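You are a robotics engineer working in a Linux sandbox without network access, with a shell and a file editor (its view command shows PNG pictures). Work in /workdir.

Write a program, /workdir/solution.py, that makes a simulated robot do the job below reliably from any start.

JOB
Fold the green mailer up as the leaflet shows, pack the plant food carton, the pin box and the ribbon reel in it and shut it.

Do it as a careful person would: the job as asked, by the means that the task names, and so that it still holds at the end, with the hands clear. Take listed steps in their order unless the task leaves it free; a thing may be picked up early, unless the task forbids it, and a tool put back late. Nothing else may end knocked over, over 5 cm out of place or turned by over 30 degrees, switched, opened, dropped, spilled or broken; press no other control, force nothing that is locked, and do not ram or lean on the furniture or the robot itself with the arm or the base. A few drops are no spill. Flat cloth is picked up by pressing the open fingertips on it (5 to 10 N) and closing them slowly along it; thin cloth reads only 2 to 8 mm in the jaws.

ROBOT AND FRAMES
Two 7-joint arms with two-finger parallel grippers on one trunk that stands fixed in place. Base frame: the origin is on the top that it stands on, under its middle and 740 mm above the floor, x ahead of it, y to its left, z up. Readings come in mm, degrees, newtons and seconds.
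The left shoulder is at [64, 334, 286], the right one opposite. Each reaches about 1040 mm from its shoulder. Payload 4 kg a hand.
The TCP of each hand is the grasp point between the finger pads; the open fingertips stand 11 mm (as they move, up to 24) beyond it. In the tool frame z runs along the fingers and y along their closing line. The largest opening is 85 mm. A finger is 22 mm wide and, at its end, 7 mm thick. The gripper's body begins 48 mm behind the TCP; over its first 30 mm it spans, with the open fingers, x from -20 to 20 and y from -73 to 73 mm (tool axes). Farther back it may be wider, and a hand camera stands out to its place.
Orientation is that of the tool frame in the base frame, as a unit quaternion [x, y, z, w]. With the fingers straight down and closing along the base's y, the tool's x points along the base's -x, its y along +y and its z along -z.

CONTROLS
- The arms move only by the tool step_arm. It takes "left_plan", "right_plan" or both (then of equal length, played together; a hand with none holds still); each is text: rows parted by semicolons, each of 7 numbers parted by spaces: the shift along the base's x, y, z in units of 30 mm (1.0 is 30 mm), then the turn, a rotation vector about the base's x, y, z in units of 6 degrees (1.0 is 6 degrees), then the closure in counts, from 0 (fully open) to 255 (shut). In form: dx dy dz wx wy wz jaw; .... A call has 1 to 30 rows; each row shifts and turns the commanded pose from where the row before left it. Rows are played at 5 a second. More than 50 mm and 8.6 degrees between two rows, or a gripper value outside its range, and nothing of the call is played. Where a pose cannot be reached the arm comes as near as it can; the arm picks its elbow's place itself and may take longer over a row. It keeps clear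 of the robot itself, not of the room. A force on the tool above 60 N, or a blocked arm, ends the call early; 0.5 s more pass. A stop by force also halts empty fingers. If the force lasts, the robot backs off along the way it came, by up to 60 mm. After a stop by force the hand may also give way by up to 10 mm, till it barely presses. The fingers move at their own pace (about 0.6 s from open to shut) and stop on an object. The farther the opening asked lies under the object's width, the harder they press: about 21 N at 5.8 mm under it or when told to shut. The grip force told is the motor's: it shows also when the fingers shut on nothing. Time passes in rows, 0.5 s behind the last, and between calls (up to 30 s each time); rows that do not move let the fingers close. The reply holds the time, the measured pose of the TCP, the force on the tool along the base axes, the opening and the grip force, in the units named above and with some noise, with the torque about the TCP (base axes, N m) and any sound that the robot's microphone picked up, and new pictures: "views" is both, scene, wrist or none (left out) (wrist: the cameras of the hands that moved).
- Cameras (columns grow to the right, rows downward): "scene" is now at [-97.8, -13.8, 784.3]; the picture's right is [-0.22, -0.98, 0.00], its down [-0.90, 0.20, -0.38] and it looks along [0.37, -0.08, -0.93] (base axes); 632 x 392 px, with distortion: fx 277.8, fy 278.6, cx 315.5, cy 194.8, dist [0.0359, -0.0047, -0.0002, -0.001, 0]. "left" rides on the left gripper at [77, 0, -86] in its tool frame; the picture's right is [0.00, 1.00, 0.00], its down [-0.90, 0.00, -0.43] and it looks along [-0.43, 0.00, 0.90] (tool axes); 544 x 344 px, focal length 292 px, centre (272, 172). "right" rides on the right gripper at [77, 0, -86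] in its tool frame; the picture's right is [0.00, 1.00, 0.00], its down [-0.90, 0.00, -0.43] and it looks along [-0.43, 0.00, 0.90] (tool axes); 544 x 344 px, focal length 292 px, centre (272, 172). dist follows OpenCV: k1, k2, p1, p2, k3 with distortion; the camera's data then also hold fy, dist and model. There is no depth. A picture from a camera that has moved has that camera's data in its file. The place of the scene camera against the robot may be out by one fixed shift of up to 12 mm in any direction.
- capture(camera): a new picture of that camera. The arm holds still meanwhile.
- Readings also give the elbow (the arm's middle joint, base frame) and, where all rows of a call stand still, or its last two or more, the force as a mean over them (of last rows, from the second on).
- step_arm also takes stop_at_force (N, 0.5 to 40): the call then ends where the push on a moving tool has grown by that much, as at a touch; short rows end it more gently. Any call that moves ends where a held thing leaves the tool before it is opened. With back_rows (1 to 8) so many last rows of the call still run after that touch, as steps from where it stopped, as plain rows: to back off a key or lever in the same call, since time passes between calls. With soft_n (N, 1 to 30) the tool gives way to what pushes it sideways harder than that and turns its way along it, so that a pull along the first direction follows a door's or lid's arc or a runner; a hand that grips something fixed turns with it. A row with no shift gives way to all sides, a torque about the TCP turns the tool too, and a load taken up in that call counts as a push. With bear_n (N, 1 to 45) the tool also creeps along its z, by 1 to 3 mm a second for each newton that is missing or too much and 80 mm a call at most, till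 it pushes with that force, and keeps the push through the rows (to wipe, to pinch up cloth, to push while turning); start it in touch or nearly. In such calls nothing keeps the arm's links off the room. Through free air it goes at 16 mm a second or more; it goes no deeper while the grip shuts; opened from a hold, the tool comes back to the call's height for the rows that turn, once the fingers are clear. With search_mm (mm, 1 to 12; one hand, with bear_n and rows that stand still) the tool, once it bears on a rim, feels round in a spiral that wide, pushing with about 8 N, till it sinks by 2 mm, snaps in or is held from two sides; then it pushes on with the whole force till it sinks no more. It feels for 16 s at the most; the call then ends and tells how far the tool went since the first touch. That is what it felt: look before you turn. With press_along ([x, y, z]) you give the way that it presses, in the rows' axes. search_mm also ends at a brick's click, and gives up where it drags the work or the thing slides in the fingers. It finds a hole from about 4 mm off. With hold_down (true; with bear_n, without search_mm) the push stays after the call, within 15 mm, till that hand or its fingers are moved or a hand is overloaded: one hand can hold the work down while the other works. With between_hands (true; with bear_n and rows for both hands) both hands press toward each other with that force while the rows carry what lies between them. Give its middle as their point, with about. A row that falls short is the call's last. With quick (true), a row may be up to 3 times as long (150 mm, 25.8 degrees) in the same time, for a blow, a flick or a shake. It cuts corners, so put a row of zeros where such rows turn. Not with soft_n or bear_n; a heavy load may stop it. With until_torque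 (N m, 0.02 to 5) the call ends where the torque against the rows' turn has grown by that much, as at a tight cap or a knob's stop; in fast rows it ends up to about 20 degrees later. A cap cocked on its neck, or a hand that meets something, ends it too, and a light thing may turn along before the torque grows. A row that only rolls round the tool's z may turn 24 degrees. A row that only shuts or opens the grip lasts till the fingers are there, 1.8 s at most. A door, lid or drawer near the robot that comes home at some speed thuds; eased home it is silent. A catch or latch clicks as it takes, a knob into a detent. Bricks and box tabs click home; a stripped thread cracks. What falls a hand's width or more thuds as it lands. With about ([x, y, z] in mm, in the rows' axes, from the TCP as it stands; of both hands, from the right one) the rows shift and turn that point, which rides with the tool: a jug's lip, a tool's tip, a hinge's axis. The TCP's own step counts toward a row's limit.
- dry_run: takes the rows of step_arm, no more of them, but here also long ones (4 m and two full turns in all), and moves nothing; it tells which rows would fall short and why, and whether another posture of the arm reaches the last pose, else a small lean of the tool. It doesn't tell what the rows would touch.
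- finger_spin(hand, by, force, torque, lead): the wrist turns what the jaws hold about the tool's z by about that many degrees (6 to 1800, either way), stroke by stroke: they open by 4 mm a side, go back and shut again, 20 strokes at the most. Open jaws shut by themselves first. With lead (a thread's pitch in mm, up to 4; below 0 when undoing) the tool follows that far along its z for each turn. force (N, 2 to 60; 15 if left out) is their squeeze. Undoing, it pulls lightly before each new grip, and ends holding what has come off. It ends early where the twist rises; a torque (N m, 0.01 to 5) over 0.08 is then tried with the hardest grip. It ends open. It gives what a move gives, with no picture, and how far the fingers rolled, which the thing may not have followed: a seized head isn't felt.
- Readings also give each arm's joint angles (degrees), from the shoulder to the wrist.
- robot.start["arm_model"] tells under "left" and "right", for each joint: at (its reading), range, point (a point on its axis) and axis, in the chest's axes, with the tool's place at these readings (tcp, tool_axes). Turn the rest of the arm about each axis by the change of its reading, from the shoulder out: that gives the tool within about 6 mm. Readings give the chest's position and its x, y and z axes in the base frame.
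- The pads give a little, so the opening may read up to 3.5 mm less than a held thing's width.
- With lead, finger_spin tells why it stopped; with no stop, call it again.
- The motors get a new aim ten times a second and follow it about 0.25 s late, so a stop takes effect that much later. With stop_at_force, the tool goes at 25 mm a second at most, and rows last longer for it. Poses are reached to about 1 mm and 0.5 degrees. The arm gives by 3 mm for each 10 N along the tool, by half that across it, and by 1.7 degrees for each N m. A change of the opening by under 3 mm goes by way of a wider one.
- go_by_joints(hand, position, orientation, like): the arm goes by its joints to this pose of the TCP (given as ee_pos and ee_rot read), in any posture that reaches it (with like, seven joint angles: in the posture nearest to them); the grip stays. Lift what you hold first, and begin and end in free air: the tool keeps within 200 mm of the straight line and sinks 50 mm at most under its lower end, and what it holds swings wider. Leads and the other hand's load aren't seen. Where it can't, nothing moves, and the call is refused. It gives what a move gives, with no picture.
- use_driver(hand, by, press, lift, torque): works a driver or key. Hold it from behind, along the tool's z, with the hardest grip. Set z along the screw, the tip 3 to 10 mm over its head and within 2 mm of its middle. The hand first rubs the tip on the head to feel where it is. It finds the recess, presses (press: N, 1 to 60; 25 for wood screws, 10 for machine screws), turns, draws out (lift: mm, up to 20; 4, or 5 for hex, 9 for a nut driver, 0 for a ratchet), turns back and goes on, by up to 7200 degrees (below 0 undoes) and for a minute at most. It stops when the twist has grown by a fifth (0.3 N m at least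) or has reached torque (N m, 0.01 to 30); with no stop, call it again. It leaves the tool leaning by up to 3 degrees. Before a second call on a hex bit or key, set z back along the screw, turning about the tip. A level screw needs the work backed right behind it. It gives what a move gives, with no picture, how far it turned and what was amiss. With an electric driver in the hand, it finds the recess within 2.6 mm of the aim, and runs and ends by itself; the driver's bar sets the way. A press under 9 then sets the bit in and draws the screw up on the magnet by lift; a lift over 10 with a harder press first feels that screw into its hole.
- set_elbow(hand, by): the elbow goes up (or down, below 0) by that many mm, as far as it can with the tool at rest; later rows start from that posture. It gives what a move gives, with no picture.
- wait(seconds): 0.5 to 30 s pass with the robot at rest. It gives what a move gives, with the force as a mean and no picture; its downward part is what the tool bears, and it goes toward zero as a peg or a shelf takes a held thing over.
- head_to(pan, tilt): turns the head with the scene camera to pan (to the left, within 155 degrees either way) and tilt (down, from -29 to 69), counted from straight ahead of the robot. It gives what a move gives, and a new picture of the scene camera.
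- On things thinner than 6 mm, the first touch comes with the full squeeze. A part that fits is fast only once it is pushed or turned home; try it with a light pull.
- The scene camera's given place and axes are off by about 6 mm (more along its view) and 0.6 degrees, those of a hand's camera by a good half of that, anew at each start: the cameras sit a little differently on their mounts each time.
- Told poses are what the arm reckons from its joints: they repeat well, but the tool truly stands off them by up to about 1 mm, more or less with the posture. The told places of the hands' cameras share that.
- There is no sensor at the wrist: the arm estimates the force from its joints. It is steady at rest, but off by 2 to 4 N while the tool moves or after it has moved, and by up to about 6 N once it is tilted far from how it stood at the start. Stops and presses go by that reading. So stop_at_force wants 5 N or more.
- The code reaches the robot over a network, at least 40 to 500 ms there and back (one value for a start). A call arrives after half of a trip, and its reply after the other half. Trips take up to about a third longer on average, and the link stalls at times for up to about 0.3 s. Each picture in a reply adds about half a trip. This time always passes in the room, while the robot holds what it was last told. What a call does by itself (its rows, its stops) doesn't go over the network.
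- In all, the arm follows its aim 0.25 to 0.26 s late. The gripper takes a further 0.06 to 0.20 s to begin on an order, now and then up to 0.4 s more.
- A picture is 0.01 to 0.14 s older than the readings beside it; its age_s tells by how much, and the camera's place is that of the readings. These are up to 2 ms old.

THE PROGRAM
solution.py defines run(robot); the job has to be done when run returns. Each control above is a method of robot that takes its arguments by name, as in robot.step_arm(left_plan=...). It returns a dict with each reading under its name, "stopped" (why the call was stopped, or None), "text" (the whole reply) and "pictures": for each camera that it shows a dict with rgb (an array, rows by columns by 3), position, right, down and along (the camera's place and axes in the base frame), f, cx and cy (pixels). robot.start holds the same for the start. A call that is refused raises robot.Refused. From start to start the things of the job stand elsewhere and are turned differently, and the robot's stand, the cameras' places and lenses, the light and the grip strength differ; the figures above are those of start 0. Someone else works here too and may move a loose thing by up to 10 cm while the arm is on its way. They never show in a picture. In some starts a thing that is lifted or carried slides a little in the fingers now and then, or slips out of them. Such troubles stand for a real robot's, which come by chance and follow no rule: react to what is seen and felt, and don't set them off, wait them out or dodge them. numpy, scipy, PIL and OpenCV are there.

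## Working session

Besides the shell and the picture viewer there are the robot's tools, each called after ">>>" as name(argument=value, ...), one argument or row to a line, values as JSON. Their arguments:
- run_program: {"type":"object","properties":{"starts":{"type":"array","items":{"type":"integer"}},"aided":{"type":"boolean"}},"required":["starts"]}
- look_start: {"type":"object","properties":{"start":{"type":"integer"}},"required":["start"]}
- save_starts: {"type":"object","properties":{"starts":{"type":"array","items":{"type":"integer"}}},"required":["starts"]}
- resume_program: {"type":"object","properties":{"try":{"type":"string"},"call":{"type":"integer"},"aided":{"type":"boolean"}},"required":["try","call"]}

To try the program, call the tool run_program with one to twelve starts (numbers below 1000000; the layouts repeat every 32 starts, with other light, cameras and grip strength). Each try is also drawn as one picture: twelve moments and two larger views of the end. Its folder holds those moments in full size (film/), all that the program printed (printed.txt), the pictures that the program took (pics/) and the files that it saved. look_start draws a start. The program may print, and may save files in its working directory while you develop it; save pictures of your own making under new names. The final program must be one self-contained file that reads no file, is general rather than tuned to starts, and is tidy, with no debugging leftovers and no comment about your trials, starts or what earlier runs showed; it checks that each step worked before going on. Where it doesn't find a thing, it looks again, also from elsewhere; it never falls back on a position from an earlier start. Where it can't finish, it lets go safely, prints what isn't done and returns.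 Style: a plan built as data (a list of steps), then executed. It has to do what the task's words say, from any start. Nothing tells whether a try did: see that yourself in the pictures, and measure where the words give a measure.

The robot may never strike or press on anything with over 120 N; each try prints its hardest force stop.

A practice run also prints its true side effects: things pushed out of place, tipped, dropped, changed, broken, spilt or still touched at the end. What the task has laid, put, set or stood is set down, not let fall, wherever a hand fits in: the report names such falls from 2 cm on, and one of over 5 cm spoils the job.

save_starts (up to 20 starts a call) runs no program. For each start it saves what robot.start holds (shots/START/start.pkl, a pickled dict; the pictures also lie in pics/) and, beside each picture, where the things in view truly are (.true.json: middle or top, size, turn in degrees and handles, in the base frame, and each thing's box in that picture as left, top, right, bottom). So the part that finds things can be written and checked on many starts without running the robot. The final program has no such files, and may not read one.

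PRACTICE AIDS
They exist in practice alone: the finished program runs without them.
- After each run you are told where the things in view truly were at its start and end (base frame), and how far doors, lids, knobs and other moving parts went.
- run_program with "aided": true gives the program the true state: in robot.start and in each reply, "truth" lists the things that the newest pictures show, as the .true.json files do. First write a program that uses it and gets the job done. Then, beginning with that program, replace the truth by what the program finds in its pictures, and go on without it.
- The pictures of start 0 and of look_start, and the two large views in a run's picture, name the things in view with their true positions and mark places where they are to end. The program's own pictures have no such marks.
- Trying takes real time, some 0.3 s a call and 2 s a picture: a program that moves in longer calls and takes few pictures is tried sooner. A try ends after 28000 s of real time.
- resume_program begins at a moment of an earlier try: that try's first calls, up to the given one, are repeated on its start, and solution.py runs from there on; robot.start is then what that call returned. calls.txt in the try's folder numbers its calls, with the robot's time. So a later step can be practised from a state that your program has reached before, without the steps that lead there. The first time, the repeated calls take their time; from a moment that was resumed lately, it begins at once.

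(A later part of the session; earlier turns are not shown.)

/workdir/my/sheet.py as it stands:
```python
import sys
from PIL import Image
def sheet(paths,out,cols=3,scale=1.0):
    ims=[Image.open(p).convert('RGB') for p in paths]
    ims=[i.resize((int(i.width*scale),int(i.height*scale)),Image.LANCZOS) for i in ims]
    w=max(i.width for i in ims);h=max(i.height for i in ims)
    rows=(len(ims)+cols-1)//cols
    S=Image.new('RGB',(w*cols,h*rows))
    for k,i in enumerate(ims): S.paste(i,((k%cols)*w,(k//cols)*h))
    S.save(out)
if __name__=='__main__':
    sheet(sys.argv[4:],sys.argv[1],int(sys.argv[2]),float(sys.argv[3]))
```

>>> run_program(
  starts=[3382,3372,3373,3374,3375,3376,3378,3379,3380,3383,3385,3386],
)

```text
start 3382: the program ran to its end; ended at 783 s after 456 calls; force stops 0; side effects: none; picture: runs/075_start3382/film.png
truly, at the start (base frame, mm): green mailer middle [114.0, -156.0, 2.0], turned -82.0 degrees; plant food carton middle [150.0, 164.0, 8.0], turned -127.0 degrees; green mailer inside top [118.0, -156.0, 3.0], turned -82.0 degrees; pin box middle [327.0, -341.0, 8.0], turned -59.0 degrees; ribbon reel middle [225.0, -427.0, 8.0], turned -158.0 degrees; leaflet middle [569.0, -25.0, 133.0], turned -90.0 degrees; green mailer tuck flap middle [378.0, -119.0, 2.0], turned to -0.0 degrees (shut 90.0, open 0.0); tape roll middle [610.0, -500.0, 24.0], turned -90.0 degrees; green mailer left lid wing middle [278.0, -25.0, 2.0], turned to 0.0 degrees (shut 90.0, open 0.0); green mailer lid middle [293.0, -131.0, 2.0], turned to -0.0 degrees (shut 90.0, open 0.0); green mailer right inner wall middle [142.0, -357.0, 2.0], turned to 0.0 degrees (shut 90.0, open 0.0)
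truly, at the end (base frame, mm): green mailer middle [243.0, 31.0, 2.0], turned 90.0 degrees; envelope box middle [620.0, 400.0, 40.0], turned -96.0 degrees; tape roll middle [610.0, -500.0, 24.0], turned -90.0 degrees
truly, parts that move: green mailer tuck flap turns from 90 (shut) to 0 (open) degrees: -0 at the start, -0 to 115.5 on the way, 84.4 at the end; green mailer left lid wing turns from 90 (shut) to 0 (open) degrees: 0 at the start, -0.9 to 172 on the way, 93.9 at the end; green mailer lid turns from 90 (shut) to 0 (open) degrees: -0 at the start, -14.7 to 94.4 on the way, 94.4 at the end; green mailer right inner wall turns from 90 (shut) to 0 (open) degrees: 0 at the start, 0 to 125.7 on the way, 91.2 at the end; green mailer right lid wing turns from 90 (shut) to 0 (open) degrees: 0 at the start, -1.3 to 172 on the way, 93.7 at the end; green mailer right wall top turns from 90 (shut) to 0 (open) degrees: 0 at the start, 0 to 94 on the way, 88.2 at the end; green mailer right back ear turns from 90 (shut) to 0 (open) degrees: 0 at the start, 0 to 159.3 on the way, 89.5 at the end; green mailer right outer wall turns from 90 (shut) to 0 (open) degrees: -0 at the start, -0.1 to 90.5 on the way, 89.6 at the end
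The mailer is folded, packed and shut.

start 3372: the program ran to its end; ended at 767 s after 398 calls; force stops 0; side effects: none; picture: runs/075_start3372/film.png
truly, at the start (base frame, mm): green mailer middle [244.0, 109.0, 2.0], turned 71.0 degrees; plant food carton middle [259.0, -309.0, 8.0], turned -102.0 degrees; green mailer inside top [240.0, 110.0, 3.0], turned 71.0 degrees; pin box middle [260.0, 429.0, 8.0], turned 59.0 degrees; ribbon reel middle [397.0, 261.0, 8.0], turned -141.0 degrees; green mailer left front ear middle [291.0, -29.0, 2.0], turned to -0.0 degrees (shut 90.0, open 0.0); green mailer front wall middle [330.0, 79.0, 2.0], turned to 0.0 degrees (shut 90.0, open 0.0); green mailer left outer wall middle [202.0, -12.0, 2.0], turned to -0.0 degrees (shut 90.0, open 0.0); green mailer left wall top middle [190.0, -48.0, 2.0], turned to 0.0 degrees (shut 90.0, open 0.0); green mailer right front ear middle [367.0, 188.0, 2.0], turned to -0.0 degrees (shut 90.0, open 0.0); green mailer left inner wall middle [177.0, -83.0, 2.0], turned to 0.0 degrees (shut 90.0, open 0.0); green mailer right outer wall middle [286.0, 230.0, 2.0], turned to -0.0 degrees (shut 90.0, open 0.0); green mailer left back ear middle [122.0, 29.0, 2.0], turned to 0.0 degrees (shut 90.0, open 0.0); green mailer back wall middle [158.0, 139.0, 2.0], turned to -0.0 degrees (shut 90.0, open 0.0); green mailer right wall top middle [299.0, 265.0, 2.0], turned to 0.0 degrees (shut 90.0, open 0.0); green mailer right back ear middle [197.0, 247.0, 2.0], turned to 0.0 degrees (shut 90.0, open 0.0)
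truly, at the end (base frame, mm): green mailer middle [242.0, 33.0, 2.0], turned 90.0 degrees
truly, parts that move: green mailer left front ear turns from 90 (shut) to 0 (open) degrees: -0 at the start, -24.3 to 161 on the way, 89.5 at the end; green mailer front wall turns from 90 (shut) to 0 (open) degrees: 0 at the start, 0 to 145.3 on the way, 86.1 at the end; green mailer left outer wall turns from 90 (shut) to 0 (open) degrees: -0 at the start, -0.1 to 90.5 on the way, 89.6 at the end; green mailer left wall top turns from 90 (shut) to 0 (open) degrees: 0 at the start, 0 to 92.3 on the way, 92.1 at the end; green mailer right front ear turns from 90 (shut) to 0 (open) degrees: -0 at the start, -24.3 to 160.4 on the way, 89.5 at the end; green mailer left inner wall turns from 90 (shut) to 0 (open) degrees: 0 at the start, 0 to 124.5 on the way, 87.3 at the end; green mailer right outer wall turns from 90 (shut) to 0 (open) degrees: -0 at the start, -0.1 to 90.4 on the way, 89.6 at the end; green mailer left back ear turns from 90 (shut) to 0 (open) degrees: 0 at the start, 0 to 160.3 on the way, 89.5 at the end
The mailer is folded, packed and shut.

start 3373: the program ran to its end; ended at 722 s after 429 calls; force stops 0; side effects: none; picture: runs/075_start3373/film.png
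truly, at the start (base frame, mm): green mailer middle [302.0, 46.0, 2.0], turned 101.0 degrees; plant food carton middle [280.0, -257.0, 8.0], turned 113.0 degrees; green mailer inside top [298.0, 46.0, 3.0], turned 101.0 degrees; pin box middle [234.0, 349.0, 8.0], turned 159.0 degrees; ribbon reel middle [385.0, 280.0, 8.0], turned -112.0 degrees; green mailer left front ear middle [412.0, -50.0, 2.0], turned to -0.0 degrees (shut 90.0, open 0.0); green mailer left outer wall middle [326.0, -79.0, 2.0], turned to -0.0 degrees (shut 90.0, open 0.0); green mailer left wall top middle [333.0, -117.0, 2.0], turned to 0.0 degrees (shut 90.0, open 0.0); green mailer front wall middle [391.0, 63.0, 2.0], turned to 0.0 degrees (shut 90.0, open 0.0); green mailer left inner wall middle [340.0, -153.0, 2.0], turned to 0.0 degrees (shut 90.0, open 0.0); green mailer left back ear middle [235.0, -84.0, 2.0], turned to 0.0 degrees (shut 90.0, open 0.0); green mailer right front ear middle [368.0, 176.0, 2.0], turned to -0.0 degrees (shut 90.0, open 0.0); green mailer back wall middle [212.0, 29.0, 2.0], turned to -0.0 degrees (shut 90.0, open 0.0); green mailer right inner wall middle [263.0, 246.0, 2.0], turned to 0.0 degrees (shut 90.0, open 0.0); green mailer right outer wall middle [278.0, 172.0, 2.0], turned to -0.0 degrees (shut 90.0, open 0.0); green mailer right wall top middle [270.0, 209.0, 2.0], turned to 0.0 degrees (shut 90.0, open 0.0)
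truly, at the end (base frame, mm): green mailer middle [245.0, 30.0, 2.0], turned 91.0 degrees
truly, parts that move: green mailer left front ear turns from 90 (shut) to 0 (open) degrees: -0 at the start, -26.2 to 159.8 on the way, 89.5 at the end; green mailer left outer wall turns from 90 (shut) to 0 (open) degrees: -0 at the start, -0.1 to 90.5 on the way, 89.6 at the end; green mailer left wall top turns from 90 (shut) to 0 (open) degrees: 0 at the start, 0 to 92.2 on the way, 92 at the end; green mailer front wall turns from 90 (shut) to 0 (open) degrees: 0 at the start, 0 to 146 on the way, 86.4 at the end; green mailer left inner wall turns from 90 (shut) to 0 (open) degrees: 0 at the start, 0 to 124.4 on the way, 87.4 at the end; green mailer left back ear turns from 90 (shut) to 0 (open) degrees: 0 at the start, 0 to 159.9 on the way, 89.5 at the end; green mailer right front ear turns from 90 (shut) to 0 (open) degrees: -0 at the start, -26.2 to 161.1 on the way, 89.5 at the end; green mailer back wall turns from 90 (shut) to 0 (open) degrees: -0 at the start, -0 to 88.5 on the way, 84.6 at the end
pack the plant food carton: stopped in row 19 (right hand): the held thing left the tool; the commanded pose is now the measured one
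The mailer is folded, packed and shut.

start 3374: the program ran to its end; ended at 723 s after 423 calls; force stops 0; side effects: none; picture: runs/075_start3374/film.png
truly, at the start (base frame, mm): green mailer middle [108.0, 141.0, 2.0], turned -89.0 degrees; plant food carton middle [284.0, 470.0, 8.0], turned 74.0 degrees; green mailer inside top [112.0, 142.0, 3.0], turned -89.0 degrees; pin box middle [126.0, -207.0, 8.0], turned -147.0 degrees; ribbon reel middle [279.0, -46.0, 8.0], turned -79.0 degrees; leaflet middle [580.0, 71.0, 133.0], turned -100.0 degrees; green mailer right lid wing middle [290.0, 36.0, 2.0], turned to 0.0 degrees (shut 90.0, open 0.0); green mailer tuck flap middle [374.0, 145.0, 2.0], turned to -0.0 degrees (shut 90.0, open 0.0); green mailer lid middle [289.0, 144.0, 2.0], turned to -0.0 degrees (shut 90.0, open 0.0); green mailer right back ear middle [199.0, 28.0, 2.0], turned to 0.0 degrees (shut 90.0, open 0.0); green mailer back wall middle [199.0, 143.0, 2.0], turned to -0.0 degrees (shut 90.0, open 0.0); envelope box middle [620.0, 600.0, 40.0], turned -96.0 degrees; green mailer left lid wing middle [287.0, 251.0, 2.0], turned to 0.0 degrees (shut 90.0, open 0.0); green mailer right outer wall middle [110.0, 13.0, 2.0], turned to -0.0 degrees (shut 90.0, open 0.0); green mailer right wall top middle [110.0, -24.0, 2.0], turned to 0.0 degrees (shut 90.0, open 0.0); green mailer right inner wall middle [111.0, -62.0, 2.0], turned to 0.0 degrees (shut 90.0, open 0.0)
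truly, at the end (base frame, mm): green mailer middle [243.0, 30.0, 2.0], turned 89.0 degrees; envelope box middle [620.0, 600.0, 40.0], turned -96.0 degrees; tape roll middle [610.0, -300.0, 24.0], turned -90.0 degrees
truly, parts that move: green mailer right lid wing turns from 90 (shut) to 0 (open) degrees: 0 at the start, -1.2 to 172 on the way, 93.9 at the end; green mailer tuck flap turns from 90 (shut) to 0 (open) degrees: -0 at the start, -0 to 119.2 on the way, 83.4 at the end; green mailer lid turns from 90 (shut) to 0 (open) degrees: -0 at the start, -12.4 to 95.3 on the way, 95.3 at the end; green mailer right back ear turns from 90 (shut) to 0 (open) degrees: 0 at the start, 0 to 160.3 on the way, 89.5 at the end; green mailer back wall turns from 90 (shut) to 0 (open) degrees: -0 at the start, -0 to 89.3 on the way, 84.5 at the end; green mailer left lid wing turns from 90 (shut) to 0 (open) degrees: 0 at the start, 0 to 172 on the way, 93.8 at the end; green mailer right outer wall turns from 90 (shut) to 0 (open) degrees: -0 at the start, -0.1 to 90.4 on the way, 89.6 at the end; green mailer right wall top turns from 90 (shut) to 0 (open) degrees: 0 at the start, 0 to 91.6 on the way, 86.9 at the end
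The mailer is folded, packed and shut.

start 3375: the program ran to its end; ended at 921 s after 432 calls; force stops 0; side effects: none; picture: runs/075_start3375/film.png
truly, at the start (base frame, mm): green mailer middle [165.0, 117.0, 2.0], turned -119.0 degrees; plant food carton middle [188.0, 444.0, 8.0], turned 50.0 degrees; green mailer inside top [168.0, 115.0, 3.0], turned -119.0 degrees; pin box middle [36.0, -164.0, 8.0], turned 7.0 degrees; ribbon reel middle [215.0, -169.0, 8.0], turned 179.0 degrees; green mailer tuck flap middle [398.0, -12.0, 2.0], turned to -0.0 degrees (shut 90.0, open 0.0); green mailer lid middle [323.0, 29.0, 2.0], turned to -0.0 degrees (shut 90.0, open 0.0); green mailer left lid wing middle [375.0, 124.0, 2.0], turned to 0.0 degrees (shut 90.0, open 0.0); green mailer right lid wing middle [271.0, -65.0, 2.0], turned to 0.0 degrees (shut 90.0, open 0.0); green mailer back wall middle [245.0, 73.0, 2.0], turned to -0.0 degrees (shut 90.0, open 0.0); envelope box middle [620.0, 600.0, 40.0], turned -96.0 degrees; green mailer left back ear middle [299.0, 174.0, 2.0], turned to 0.0 degrees (shut 90.0, open 0.0); green mailer right back ear middle [188.0, -27.0, 2.0], turned to 0.0 degrees (shut 90.0, open 0.0); leaflet middle [533.0, 245.0, 133.0], turned -79.0 degrees; green mailer left outer wall middle [227.0, 229.0, 2.0], turned to -0.0 degrees (shut 90.0, open 0.0); green mailer right outer wall middle [103.0, 5.0, 2.0], turned to -0.0 degrees (shut 90.0, open 0.0)
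truly, at the end (base frame, mm): green mailer middle [241.0, 33.0, 2.0], turned 90.0 degrees; leaflet middle [533.0, 245.0, 133.0], turned -79.0 degrees; envelope box middle [620.0, 600.0, 40.0], turned -96.0 degrees; tape roll middle [610.0, -300.0, 24.0], turned -90.0 degrees
truly, parts that move: green mailer tuck flap turns from 90 (shut) to 0 (open) degrees: -0 at the start, -0 to 119.6 on the way, 84.3 at the end; green mailer lid turns from 90 (shut) to 0 (open) degrees: -0 at the start, -14.5 to 94.6 on the way, 94.5 at the end; green mailer left lid wing turns from 90 (shut) to 0 (open) degrees: 0 at the start, 0 to 172 on the way, 94.7 at the end; green mailer right lid wing turns from 90 (shut) to 0 (open) degrees: 0 at the start, -2.4 to 172 on the way, 94.8 at the end; green mailer back wall turns from 90 (shut) to 0 (open) degrees: -0 at the start, -0 to 89.5 on the way, 85.3 at the end; green mailer left back ear turns from 90 (shut) to 0 (open) degrees: 0 at the start, 0 to 160.1 on the way, 89.5 at the end; green mailer right back ear turns from 90 (shut) to 0 (open) degrees: 0 at the start, 0 to 158.2 on the way, 89.5 at the end; green mailer left outer wall turns from 90 (shut) to 0 (open) degrees: -0 at the start, -0.1 to 90.5 on the way, 89.6 at the end
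The mailer is folded, packed and shut.

start 3376: the program ran to its end; ended at 756 s after 418 calls; force stops 0; side effects: none; picture: runs/075_start3376/film.png
truly, at the start (base frame, mm): green mailer middle [164.0, -141.0, 2.0], turned 57.0 degrees; plant food carton middle [181.0, -430.0, 8.0], turned -157.0 degrees; green mailer inside top [161.0, -139.0, 3.0], turned 57.0 degrees; pin box middle [182.0, 142.0, 8.0], turned -27.0 degrees; ribbon reel middle [20.0, 192.0, 8.0], turned 69.0 degrees; green mailer right front ear middle [302.0, -92.0, 2.0], turned to -0.0 degrees (shut 90.0, open 0.0); green mailer right inner wall middle [274.0, 30.0, 2.0], turned to 0.0 degrees (shut 90.0, open 0.0); green mailer right wall top middle [254.0, -1.0, 2.0], turned to 0.0 degrees (shut 90.0, open 0.0); green mailer right outer wall middle [233.0, -33.0, 2.0], turned to -0.0 degrees (shut 90.0, open 0.0); green mailer left front ear middle [178.0, -286.0, 2.0], turned to -0.0 degrees (shut 90.0, open 0.0)
truly, at the end (base frame, mm): green mailer middle [245.0, 29.0, 2.0], turned 90.0 degrees
truly, parts that move: green mailer right front ear turns from 90 (shut) to 0 (open) degrees: -0 at the start, -24.2 to 161.6 on the way, 89.5 at the end; green mailer right inner wall turns from 90 (shut) to 0 (open) degrees: 0 at the start, 0 to 126 on the way, 91.3 at the end; green mailer right wall top turns from 90 (shut) to 0 (open) degrees: 0 at the start, 0 to 93.4 on the way, 88.1 at the end; green mailer right outer wall turns from 90 (shut) to 0 (open) degrees: -0 at the start, -0.1 to 90.4 on the way, 89.6 at the end; green mailer left front ear turns from 90 (shut) to 0 (open) degrees: -0 at the start, -24.2 to 160.2 on the way, 89.5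 at the end; green mailer left wall top turns from 90 (shut) to 0 (open) degrees: 0 at the start, 0 to 93.8 on the way, 93.3 at the end; green mailer left inner wall turns from 90 (shut) to 0 (open) degrees: 0 at the start, 0 to 125.6 on the way, 86.1 at the end; green mailer left outer wall turns from 90 (shut) to 0 (open) degrees: -0 at the start, -0.1 to 90.5 on the way, 89.6 at the end
The mailer is folded, packed and shut.

start 3378: the program ran to its end; ended at 691 s after 420 calls; force stops 0; side effects: none; picture: runs/075_start3378/film.png
truly, at the start (base frame, mm): green mailer middle [289.0, -157.0, 2.0], turned 110.0 degrees; plant food carton middle [262.0, -545.0, 8.0], turned 119.0 degrees; green mailer inside top [285.0, -158.0, 3.0], turned 110.0 degrees; pin box middle [335.0, 81.0, 8.0], turned -29.0 degrees; ribbon reel middle [148.0, 205.0, 8.0], turned -44.0 degrees; green mailer left inner wall middle [360.0, -347.0, 2.0], turned to 0.0 degrees (shut 90.0, open 0.0); green mailer right front ear middle [333.0, -18.0, 2.0], turned to -0.0 degrees (shut 90.0, open 0.0); green mailer front wall middle [374.0, -125.0, 2.0], turned to 0.0 degrees (shut 90.0, open 0.0); green mailer left wall top middle [347.0, -312.0, 2.0], turned to 0.0 degrees (shut 90.0, open 0.0); green mailer left front ear middle [413.0, -234.0, 2.0], turned to -0.0 degrees (shut 90.0, open 0.0); green mailer left outer wall middle [334.0, -277.0, 2.0], turned to -0.0 degrees (shut 90.0, open 0.0); green mailer right outer wall middle [245.0, -37.0, 2.0], turned to -0.0 degrees (shut 90.0, open 0.0); green mailer right wall top middle [232.0, -1.0, 2.0], turned to 0.0 degrees (shut 90.0, open 0.0)
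truly, at the end (base frame, mm): green mailer middle [240.0, 32.0, 2.0], turned 91.0 degrees
truly, parts that move: green mailer left inner wall turns from 90 (shut) to 0 (open) degrees: 0 at the start, 0 to 125 on the way, 87.7 at the end; green mailer right front ear turns from 90 (shut) to 0 (open) degrees: -0 at the start, -23.8 to 160.7 on the way, 89.5 at the end; green mailer front wall turns from 90 (shut) to 0 (open) degrees: 0 at the start, 0 to 145.2 on the way, 85.8 at the end; green mailer left wall top turns from 90 (shut) to 0 (open) degrees: 0 at the start, 0 to 92.2 on the way, 91.7 at the end; green mailer left front ear turns from 90 (shut) to 0 (open) degrees: -0 at the start, -23.8 to 160 on the way, 89.5 at the end; green mailer left outer wall turns from 90 (shut) to 0 (open) degrees: -0 at the start, -0.1 to 90.5 on the way, 89.6 at the end; green mailer right outer wall turns from 90 (shut) to 0 (open) degrees: -0 at the start, -0.1 to 90.4 on the way, 89.6 at the end; green mailer right wall top turns from 90 (shut) to 0 (open) degrees: 0 at the start, 0 to 93.4 on the way, 88.1 at the end
The mailer is folded, packed and shut.

start 3379: the program ran to its end; ended at 672 s after 403 calls; force stops 0; side effects: none; picture: runs/075_start3379/film.png
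truly, at the start (base frame, mm): green mailer middle [177.0, -71.0, 2.0], turned 125.0 degrees; plant food carton middle [50.0, -564.0, 8.0], turned 22.0 degrees; green mailer inside top [174.0, -74.0, 3.0], turned 125.0 degrees; pin box middle [245.0, 139.0, 8.0], turned 158.0 degrees; ribbon reel middle [23.0, 200.0, 8.0], turned 80.0 degrees; green mailer left front ear middle [317.0, -114.0, 2.0], turned to -0.0 degrees (shut 90.0, open 0.0); green mailer front wall middle [252.0, -19.0, 2.0], turned to 0.0 degrees (shut 90.0, open 0.0); green mailer left outer wall middle [251.0, -176.0, 2.0], turned to -0.0 degrees (shut 90.0, open 0.0); green mailer left wall top middle [272.0, -207.0, 2.0], turned to 0.0 degrees (shut 90.0, open 0.0); green mailer left inner wall middle [294.0, -238.0, 2.0], turned to 0.0 degrees (shut 90.0, open 0.0); green mailer right front ear middle [185.0, 74.0, 2.0], turned to -0.0 degrees (shut 90.0, open 0.0); green mailer left back ear middle [170.0, -217.0, 2.0], turned to 0.0 degrees (shut 90.0, open 0.0); green mailer back wall middle [103.0, -123.0, 2.0], turned to -0.0 degrees (shut 90.0, open 0.0); green mailer right outer wall middle [104.0, 34.0, 2.0], turned to -0.0 degrees (shut 90.0, open 0.0); green mailer right wall top middle [83.0, 65.0, 2.0], turned to 0.0 degrees (shut 90.0, open 0.0); green mailer right back ear middle [38.0, -28.0, 2.0], turned to 0.0 degrees (shut 90.0, open 0.0)
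truly, at the end (base frame, mm): green mailer middle [242.0, 31.0, 2.0], turned 90.0 degrees
truly, parts that move: green mailer left front ear turns from 90 (shut) to 0 (open) degrees: -0 at the start, -24.1 to 160.5 on the way, 89.5 at the end; green mailer front wall turns from 90 (shut) to 0 (open) degrees: 0 at the start, 0 to 145.3 on the way, 85.9 at the end; green mailer left outer wall turns from 90 (shut) to 0 (open) degrees: -0 at the start, -0.1 to 90.5 on the way, 89.6 at the end; green mailer left wall top turns from 90 (shut) to 0 (open) degrees: 0 at the start, 0 to 92.4 on the way, 92 at the end; green mailer left inner wall turns from 90 (shut) to 0 (open) degrees: 0 at the start, 0 to 125.6 on the way, 87.4 at the end; green mailer right front ear turns from 90 (shut) to 0 (open) degrees: -0 at the start, -24.1 to 161 on the way, 89.5 at the end; green mailer left back ear turns from 90 (shut) to 0 (open) degrees: 0 at the start, 0 to 160.5 on the way, 89.5 at the end; green mailer back wall turns from 90 (shut) to 0 (open) degrees: -0 at the start, -0 to 90 on the way, 84.6 at the end
The mailer is folded, packed and shut.

start 3380: the program ran to its end; ended at 733 s after 448 calls; force stops 0; side effects: none; picture: runs/075_start3380/film.png
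truly, at the start (base frame, mm): green mailer middle [140.0, 149.0, 2.0], turned -63.0 degrees; plant food carton middle [299.0, 421.0, 8.0], turned 167.0 degrees; green mailer inside top [144.0, 151.0, 3.0], turned -63.0 degrees; pin box middle [211.0, -168.0, 8.0], turned -125.0 degrees; ribbon reel middle [94.0, -125.0, 8.0], turned 112.0 degrees; green mailer right lid wing middle [350.0, 137.0, 2.0], turned to 0.0 degrees (shut 90.0, open 0.0); green mailer right back ear middle [273.0, 88.0, 2.0], turned to 0.0 degrees (shut 90.0, open 0.0); leaflet middle [558.0, 190.0, 133.0], turned -83.0 degrees; green mailer right inner wall middle [234.0, -31.0, 2.0], turned to 0.0 degrees (shut 90.0, open 0.0); green mailer right wall top middle [217.0, 2.0, 2.0], turned to 0.0 degrees (shut 90.0, open 0.0); green mailer right outer wall middle [199.0, 36.0, 2.0], turned to -0.0 degrees (shut 90.0, open 0.0); green mailer lid middle [301.0, 232.0, 2.0], turned to -0.0 degrees (shut 90.0, open 0.0); green mailer back wall middle [221.0, 191.0, 2.0], turned to -0.0 degrees (shut 90.0, open 0.0); envelope box middle [620.0, 600.0, 40.0], turned -96.0 degrees; green mailer tuck flap middle [377.0, 272.0, 2.0], turned to -0.0 degrees (shut 90.0, open 0.0); green mailer right front ear middle [114.0, 6.0, 2.0], turned to -0.0 degrees (shut 90.0, open 0.0)
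truly, at the end (base frame, mm): green mailer middle [244.0, 35.0, 2.0], turned 91.0 degrees; leaflet middle [558.0, 190.0, 133.0], turned -83.0 degrees; envelope box middle [620.0, 600.0, 40.0], turned -96.0 degrees; tape roll middle [610.0, -300.0, 24.0], turned -90.0 degrees
truly, parts that move: green mailer right lid wing turns from 90 (shut) to 0 (open) degrees: 0 at the start, -1.6 to 172 on the way, 93.7 at the end; green mailer right back ear turns from 90 (shut) to 0 (open) degrees: 0 at the start, 0 to 159.1 on the way, 89.5 at the end; green mailer right inner wall turns from 90 (shut) to 0 (open) degrees: 0 at the start, 0 to 126.1 on the way, 93.3 at the end; green mailer right wall top turns from 90 (shut) to 0 (open) degrees: 0 at the start, 0 to 90.5 on the way, 86 at the end; green mailer right outer wall turns from 90 (shut) to 0 (open) degrees: -0 at the start, -0.1 to 90.4 on the way, 89.6 at the end; green mailer lid turns from 90 (shut) to 0 (open) degrees: -0 at the start, -14.1 to 95.2 on the way, 95.1 at the end; green mailer back wall turns from 90 (shut) to 0 (open) degrees: -0 at the start, -0 to 88.9 on the way, 85.1 at the end; green mailer tuck flap turns from 90 (shut) to 0 (open) degrees: -0 at the start, -0 to 113.7 on the way, 83.6 at the end
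The mailer is folded, packed and shut.

start 3383: the program ran to its end; ended at 716 s after 409 calls; force stops 0; side effects: none; picture: runs/075_start3383/film.png
truly, at the start (base frame, mm): green mailer middle [215.0, -272.0, 2.0], turned 81.0 degrees; plant food carton middle [35.0, -595.0, 8.0], turned -53.0 degrees; green mailer inside top [211.0, -272.0, 3.0], turned 81.0 degrees; pin box middle [242.0, 74.0, 8.0], turned -21.0 degrees; ribbon reel middle [38.0, 94.0, 8.0], turned 107.0 degrees; green mailer right inner wall middle [246.0, -72.0, 2.0], turned to 0.0 degrees (shut 90.0, open 0.0); green mailer right front ear middle [321.0, -172.0, 2.0], turned to -0.0 degrees (shut 90.0, open 0.0); green mailer right wall top middle [240.0, -108.0, 2.0], turned to 0.0 degrees (shut 90.0, open 0.0); green mailer right outer wall middle [235.0, -146.0, 2.0], turned to -0.0 degrees (shut 90.0, open 0.0); green mailer right back ear middle [144.0, -145.0, 2.0], turned to 0.0 degrees (shut 90.0, open 0.0); green mailer front wall middle [304.0, -286.0, 2.0], turned to 0.0 degrees (shut 90.0, open 0.0); green mailer back wall middle [125.0, -258.0, 2.0], turned to -0.0 degrees (shut 90.0, open 0.0); green mailer right lid wing middle [53.0, -138.0, 2.0], turned to 0.0 degrees (shut 90.0, open 0.0); green mailer left front ear middle [285.0, -400.0, 2.0], turned to -0.0 degrees (shut 90.0, open 0.0)
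truly, at the end (base frame, mm): green mailer middle [242.0, 30.0, 2.0], turned 90.0 degrees
truly, parts that move: green mailer right inner wall turns from 90 (shut) to 0 (open) degrees: 0 at the start, 0 to 126.1 on the way, 93.3 at the end; green mailer right front ear turns from 90 (shut) to 0 (open) degrees: -0 at the start, -25 to 160.3 on the way, 89.5 at the end; green mailer right wall top turns from 90 (shut) to 0 (open) degrees: 0 at the start, -0.1 to 88.7 on the way, 86.1 at the end; green mailer right outer wall turns from 90 (shut) to 0 (open) degrees: -0 at the start, -0.1 to 90.4 on the way, 89.6 at the end; green mailer right back ear turns from 90 (shut) to 0 (open) degrees: 0 at the start, 0 to 159.4 on the way, 89.5 at the end; green mailer front wall turns from 90 (shut) to 0 (open) degrees: 0 at the start, 0 to 145.6 on the way, 86.1 at the end; green mailer back wall turns from 90 (shut) to 0 (open) degrees: -0 at the start, -0 to 88.7 on the way, 85 at the end; green mailer right lid wing turns from 90 (shut) to 0 (open) degrees: 0 at the start, -1.3 to 172 on the way, 93.7 at the end
The mailer is folded, packed and shut.

start 3385: the program ran to its end; ended at 722 s after 403 calls; force stops 0; side effects: none; picture: runs/075_start3385/film.png
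truly, at the start (base frame, mm): green mailer middle [291.0, 86.0, 2.0], turned 111.0 degrees; plant food carton middle [134.0, -206.0, 8.0], turned 102.0 degrees; green mailer inside top [287.0, 85.0, 3.0], turned 111.0 degrees; pin box middle [342.0, 364.0, 8.0], turned 156.0 degrees; ribbon reel middle [75.0, 231.0, 8.0], turned 146.0 degrees; green mailer left outer wall middle [337.0, -33.0, 2.0], turned to -0.0 degrees (shut 90.0, open 0.0); green mailer left front ear middle [416.0, 11.0, 2.0], turned to -0.0 degrees (shut 90.0, open 0.0); green mailer left wall top middle [350.0, -69.0, 2.0], turned to 0.0 degrees (shut 90.0, open 0.0); green mailer left inner wall middle [364.0, -103.0, 2.0], turned to 0.0 degrees (shut 90.0, open 0.0); green mailer left back ear middle [249.0, -53.0, 2.0], turned to 0.0 degrees (shut 90.0, open 0.0); green mailer front wall middle [376.0, 119.0, 2.0], turned to 0.0 degrees (shut 90.0, open 0.0); green mailer back wall middle [206.0, 54.0, 2.0], turned to -0.0 degrees (shut 90.0, open 0.0); green mailer left lid wing middle [161.0, -78.0, 2.0], turned to 0.0 degrees (shut 90.0, open 0.0); green mailer right front ear middle [334.0, 226.0, 2.0], turned to -0.0 degrees (shut 90.0, open 0.0); green mailer lid middle [123.0, 22.0, 2.0], turned to -0.0 degrees (shut 90.0, open 0.0); green mailer right outer wall middle [245.0, 206.0, 2.0], turned to -0.0 degrees (shut 90.0, open 0.0)
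truly, at the end (base frame, mm): green mailer middle [241.0, 31.0, 2.0], turned 91.0 degrees
truly, parts that move: green mailer left outer wall turns from 90 (shut) to 0 (open) degrees: -0 at the start, -0.1 to 90.5 on the way, 89.6 at the end; green mailer left front ear turns from 90 (shut) to 0 (open) degrees: -0 at the start, -25 to 158.3 on the way, 89.5 at the end; green mailer left wall top turns from 90 (shut) to 0 (open) degrees: 0 at the start, 0 to 89.2 on the way, 87.6 at the end; green mailer left inner wall turns from 90 (shut) to 0 (open) degrees: 0 at the start, 0 to 125 on the way, 91.8 at the end; green mailer left back ear turns from 90 (shut) to 0 (open) degrees: 0 at the start, 0 to 160.8 on the way, 89.5 at the end; green mailer front wall turns from 90 (shut) to 0 (open) degrees: 0 at the start, 0 to 145.6 on the way, 86.2 at the end; green mailer back wall turns from 90 (shut) to 0 (open) degrees: -0 at the start, -0 to 87.7 on the way, 84.4 at the end; green mailer left lid wing turns from 90 (shut) to 0 (open) degrees: 0 at the start, 0 to 172 on the way, 94 at the end
The mailer is folded, packed and shut.

start 3386: the program ran to its end; ended at 737 s after 411 calls; force stops 0; side effects: none; picture: runs/075_start3386/film.png
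truly, at the start (base frame, mm): green mailer middle [203.0, -443.0, 2.0], turned -65.0 degrees; plant food carton middle [15.0, -127.0, 8.0], turned -122.0 degrees; pin box middle [519.0, -592.0, 8.0], turned 4.0 degrees; ribbon reel middle [521.0, -448.0, 8.0], turned 144.0 degrees; leaflet middle [551.0, -139.0, 133.0], turned -43.0 degrees; green mailer right lid wing middle [412.0, -463.0, 2.0], turned to 0.0 degrees (shut 90.0, open 0.0); green mailer right back ear middle [333.0, -508.0, 2.0], turned to 0.0 degrees (shut 90.0, open 0.0); green mailer lid middle [366.0, -365.0, 2.0], turned to -0.0 degrees (shut 90.0, open 0.0); green mailer right wall top middle [274.0, -593.0, 2.0], turned to 0.0 degrees (shut 90.0, open 0.0); green mailer back wall middle [285.0, -404.0, 2.0], turned to -0.0 degrees (shut 90.0, open 0.0); green mailer right outer wall middle [257.0, -558.0, 2.0], turned to -0.0 degrees (shut 90.0, open 0.0); green mailer left lid wing middle [320.0, -268.0, 2.0], turned to 0.0 degrees (shut 90.0, open 0.0); green mailer tuck flap middle [443.0, -329.0, 2.0], turned to -0.0 degrees (shut 90.0, open 0.0); green mailer right inner wall middle [290.0, -626.0, 2.0], turned to 0.0 degrees (shut 90.0, open 0.0); green mailer left back ear middle [234.0, -300.0, 2.0], turned to 0.0 degrees (shut 90.0, open 0.0); envelope box middle [226.0, 297.0, 40.0], turned -51.0 degrees
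truly, at the end (base frame, mm): green mailer middle [243.0, 29.0, 2.0], turned 90.0 degrees; green mailer right wall top middle [244.0, 120.0, 71.0], turned to 87.1 degrees (shut 90.0, open 0.0); envelope box middle [226.0, 297.0, 40.0], turned -51.0 degrees; green mailer right front ear middle [278.0, 119.0, 36.0], turned to 89.5 degrees (shut 90.0, open 0.0); green mailer right lid wing middle [235.0, 110.0, 44.0], turned to 93.9 degrees (shut 90.0, open 0.0); green mailer right outer wall middle [244.0, 123.0, 36.0], turned to 89.6 degrees (shut 90.0, open 0.0); green mailer right inner wall middle [244.0, 116.0, 37.0], turned to 92.3 degrees (shut 90.0, open 0.0); green mailer lid middle [235.0, 29.0, 70.0], turned to 95.9 degrees (shut 90.0, open 0.0); green mailer tuck flap middle [293.0, 29.0, 39.0], turned to 82.7 degrees (shut 90.0, open 0.0); green mailer front wall middle [302.0, 29.0, 36.0], turned to 85.8 degrees (shut 90.0, open 0.0); green mailer back wall middle [183.0, 30.0, 36.0], turned to 84.3 degrees (shut 90.0, open 0.0); green mailer left wall top middle [242.0, -61.0, 71.0], turned to 90.2 degrees (shut 90.0, open 0.0); green mailer left lid wing middle [234.0, -51.0, 44.0], turned to 93.9 degrees (shut 90.0, open 0.0)
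truly, parts that move: green mailer right lid wing turns from 90 (shut) to 0 (open) degrees: 0 at the start, -2 to 172 on the way, 93.9 at the end; green mailer right back ear turns from 90 (shut) to 0 (open) degrees: 0 at the start, 0 to 160.7 on the way, 89.5 at the end; green mailer lid turns from 90 (shut) to 0 (open) degrees: -0 at the start, -14.7 to 95.9 on the way, 95.9 at the end; green mailer right wall top turns from 90 (shut) to 0 (open) degrees: 0 at the start, -0.1 to 91.9 on the way, 87.1 at the end; green mailer back wall turns from 90 (shut) to 0 (open) degrees: -0 at the start, -0 to 89.1 on the way, 84.3 at the end; green mailer right outer wall turns from 90 (shut) to 0 (open) degrees: -0 at the start, -0.1 to 90.4 on the way, 89.6 at the end; green mailer left lid wing turns from 90 (shut) to 0 (open) degrees: 0 at the start, 0 to 172 on the way, 93.9 at the end; green mailer tuck flap turns from 90 (shut) to 0 (open) degrees: -0 at the start, -0 to 107.3 on the way, 82.7 at the end
slide the blank to the middle: a pose was out of reach
The mailer is folded, packed and shut.
```

```bash
cd /workdir && cmp solution.py my/final_075.py && echo same && ls -d runs/075_* && f=""; for d in runs/075_*; do f="$f $(ls $d/pics/*left*.png | tail -1)"; done; python3 my/sheet.py /tmp/e.png 4 0.8 $f; python3 my/t16.py '075*'
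```

```text
same
runs/075_start3372
runs/075_start3373
runs/075_start3374
runs/075_start3375
runs/075_start3376
runs/075_start3378
runs/075_start3379
runs/075_start3380
runs/075_start3382
runs/075_start3383
runs/075_start3385
runs/075_start3386
075_start3374 14 [580.0, 71.0] 090(087):[-6, 0] 094(090):[0, 0]
075_start3375 15 [533.0, 245.0]
075_start3380 20 [558.0, 190.0]
075_start3382 22 [569.0, -25.0]
075_start3386 26 [551.0, -139.0] 077(068):[-7, -4] 157(150):[-11, -11] 196(186):[-4, -7] 261(250):[-5, -16] 281(261):[-7, -25] 289(281):[-14, -23] 294(289):[-21, -21] 315(294):[-14, -14] 332(315):[-7, -25] 362(349):[-14, -12] 367(362):[-7, -25] 380(367):[-7, -9] 385(380):[-14, -23] 393(385):[-21, -21] 418(401):[-18, -11]
```

View /tmp/e.png

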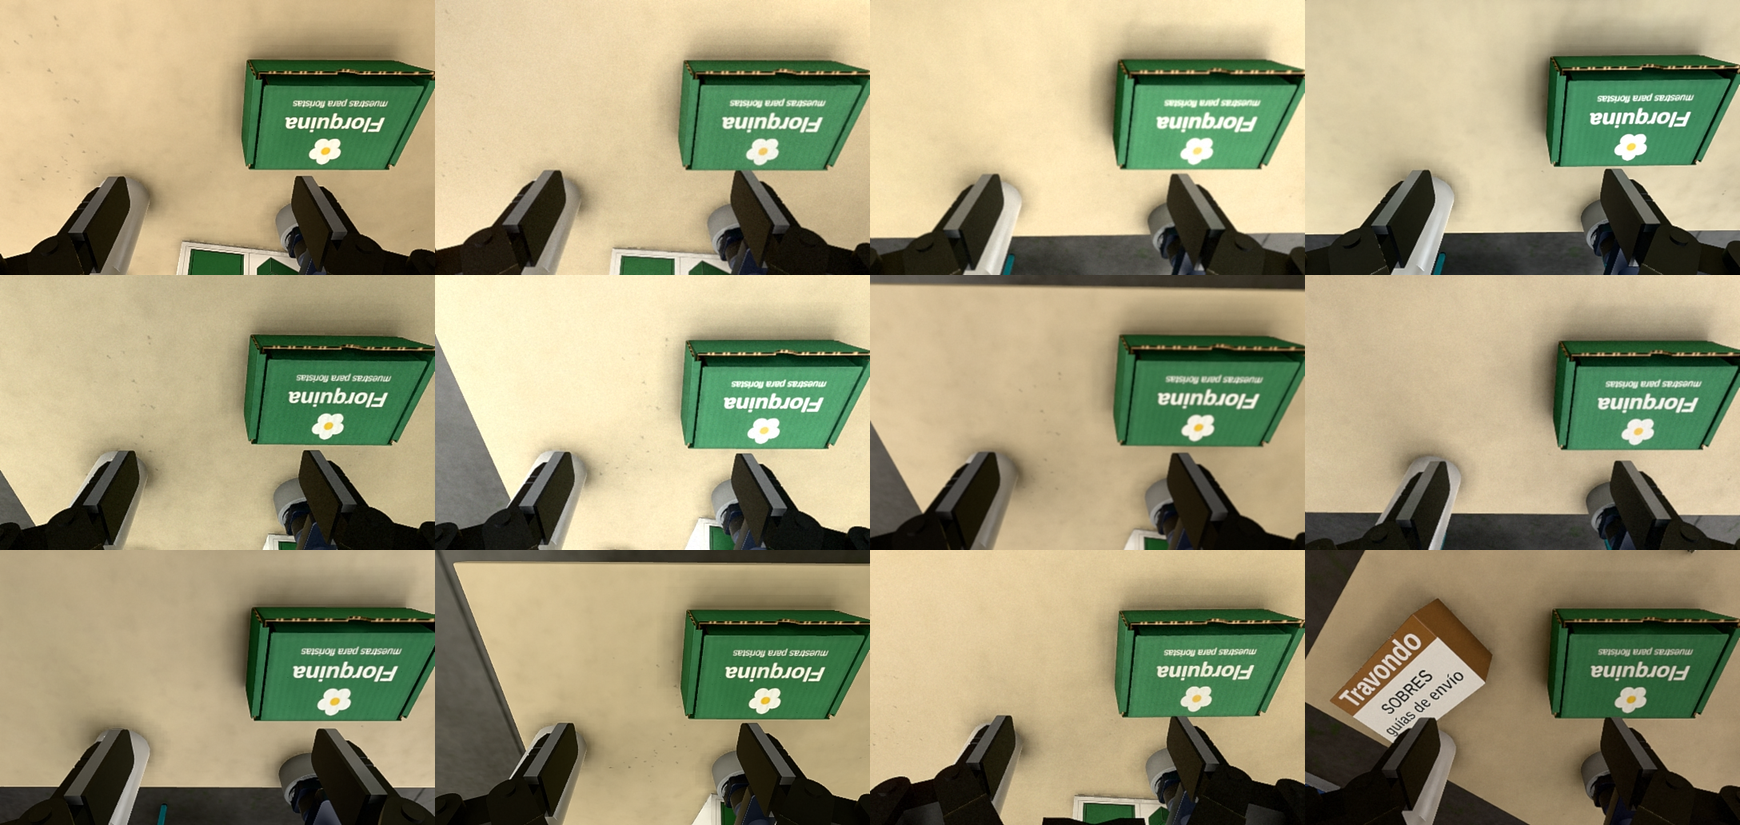

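```bash
cd /workdir && ls runs/075_start3386 runs/075_start3386/film | head -50; echo; cat runs/075_start3386/printed.txt | tail -30; echo ----; cat runs/075_start3373/printed.txt | tail -30; echo ----; grep -nE "open\(|imwrite|\.save\(|pickle|truth|np\.load|import " solution.py; grep -niE "start [0-9]|layout|trial|earlier run|debug|TODO|XXX" solution.py; python3 -m pyflakes solution.py 2>/dev/null; wc -l solution.py
```

```text
runs/075_start3386:
calls.txt
film
film.png
pics
printed.txt
solution.py

runs/075_start3386/film:
00_0s.png
01_51s.png
02_114s.png
03_166s.png
04_227s.png
05_359s.png
06_416s.png
07_489s.png
08_543s.png
09_623s.png
10_699s.png
11_737s.png

slide the blank to the middle: a pose was out of reach
The mailer is folded, packed and shut.
----
pack the plant food carton: stopped in row 19 (right hand): the held thing left the tool; the commanded pose is now the measured one
The mailer is folded, packed and shut.
----
8:import itertools
9:from collections import namedtuple
10:from contextlib import suppress
11:from copy import deepcopy
12:from functools import partial
14:import cv2
15:import numpy as np
16:from scipy import ndimage, sparse
17:from scipy.sparse.csgraph import dijkstra
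18:from scipy.spatial import cKDTree
19:from scipy.spatial.transform import Rotation
2083 solution.py
```

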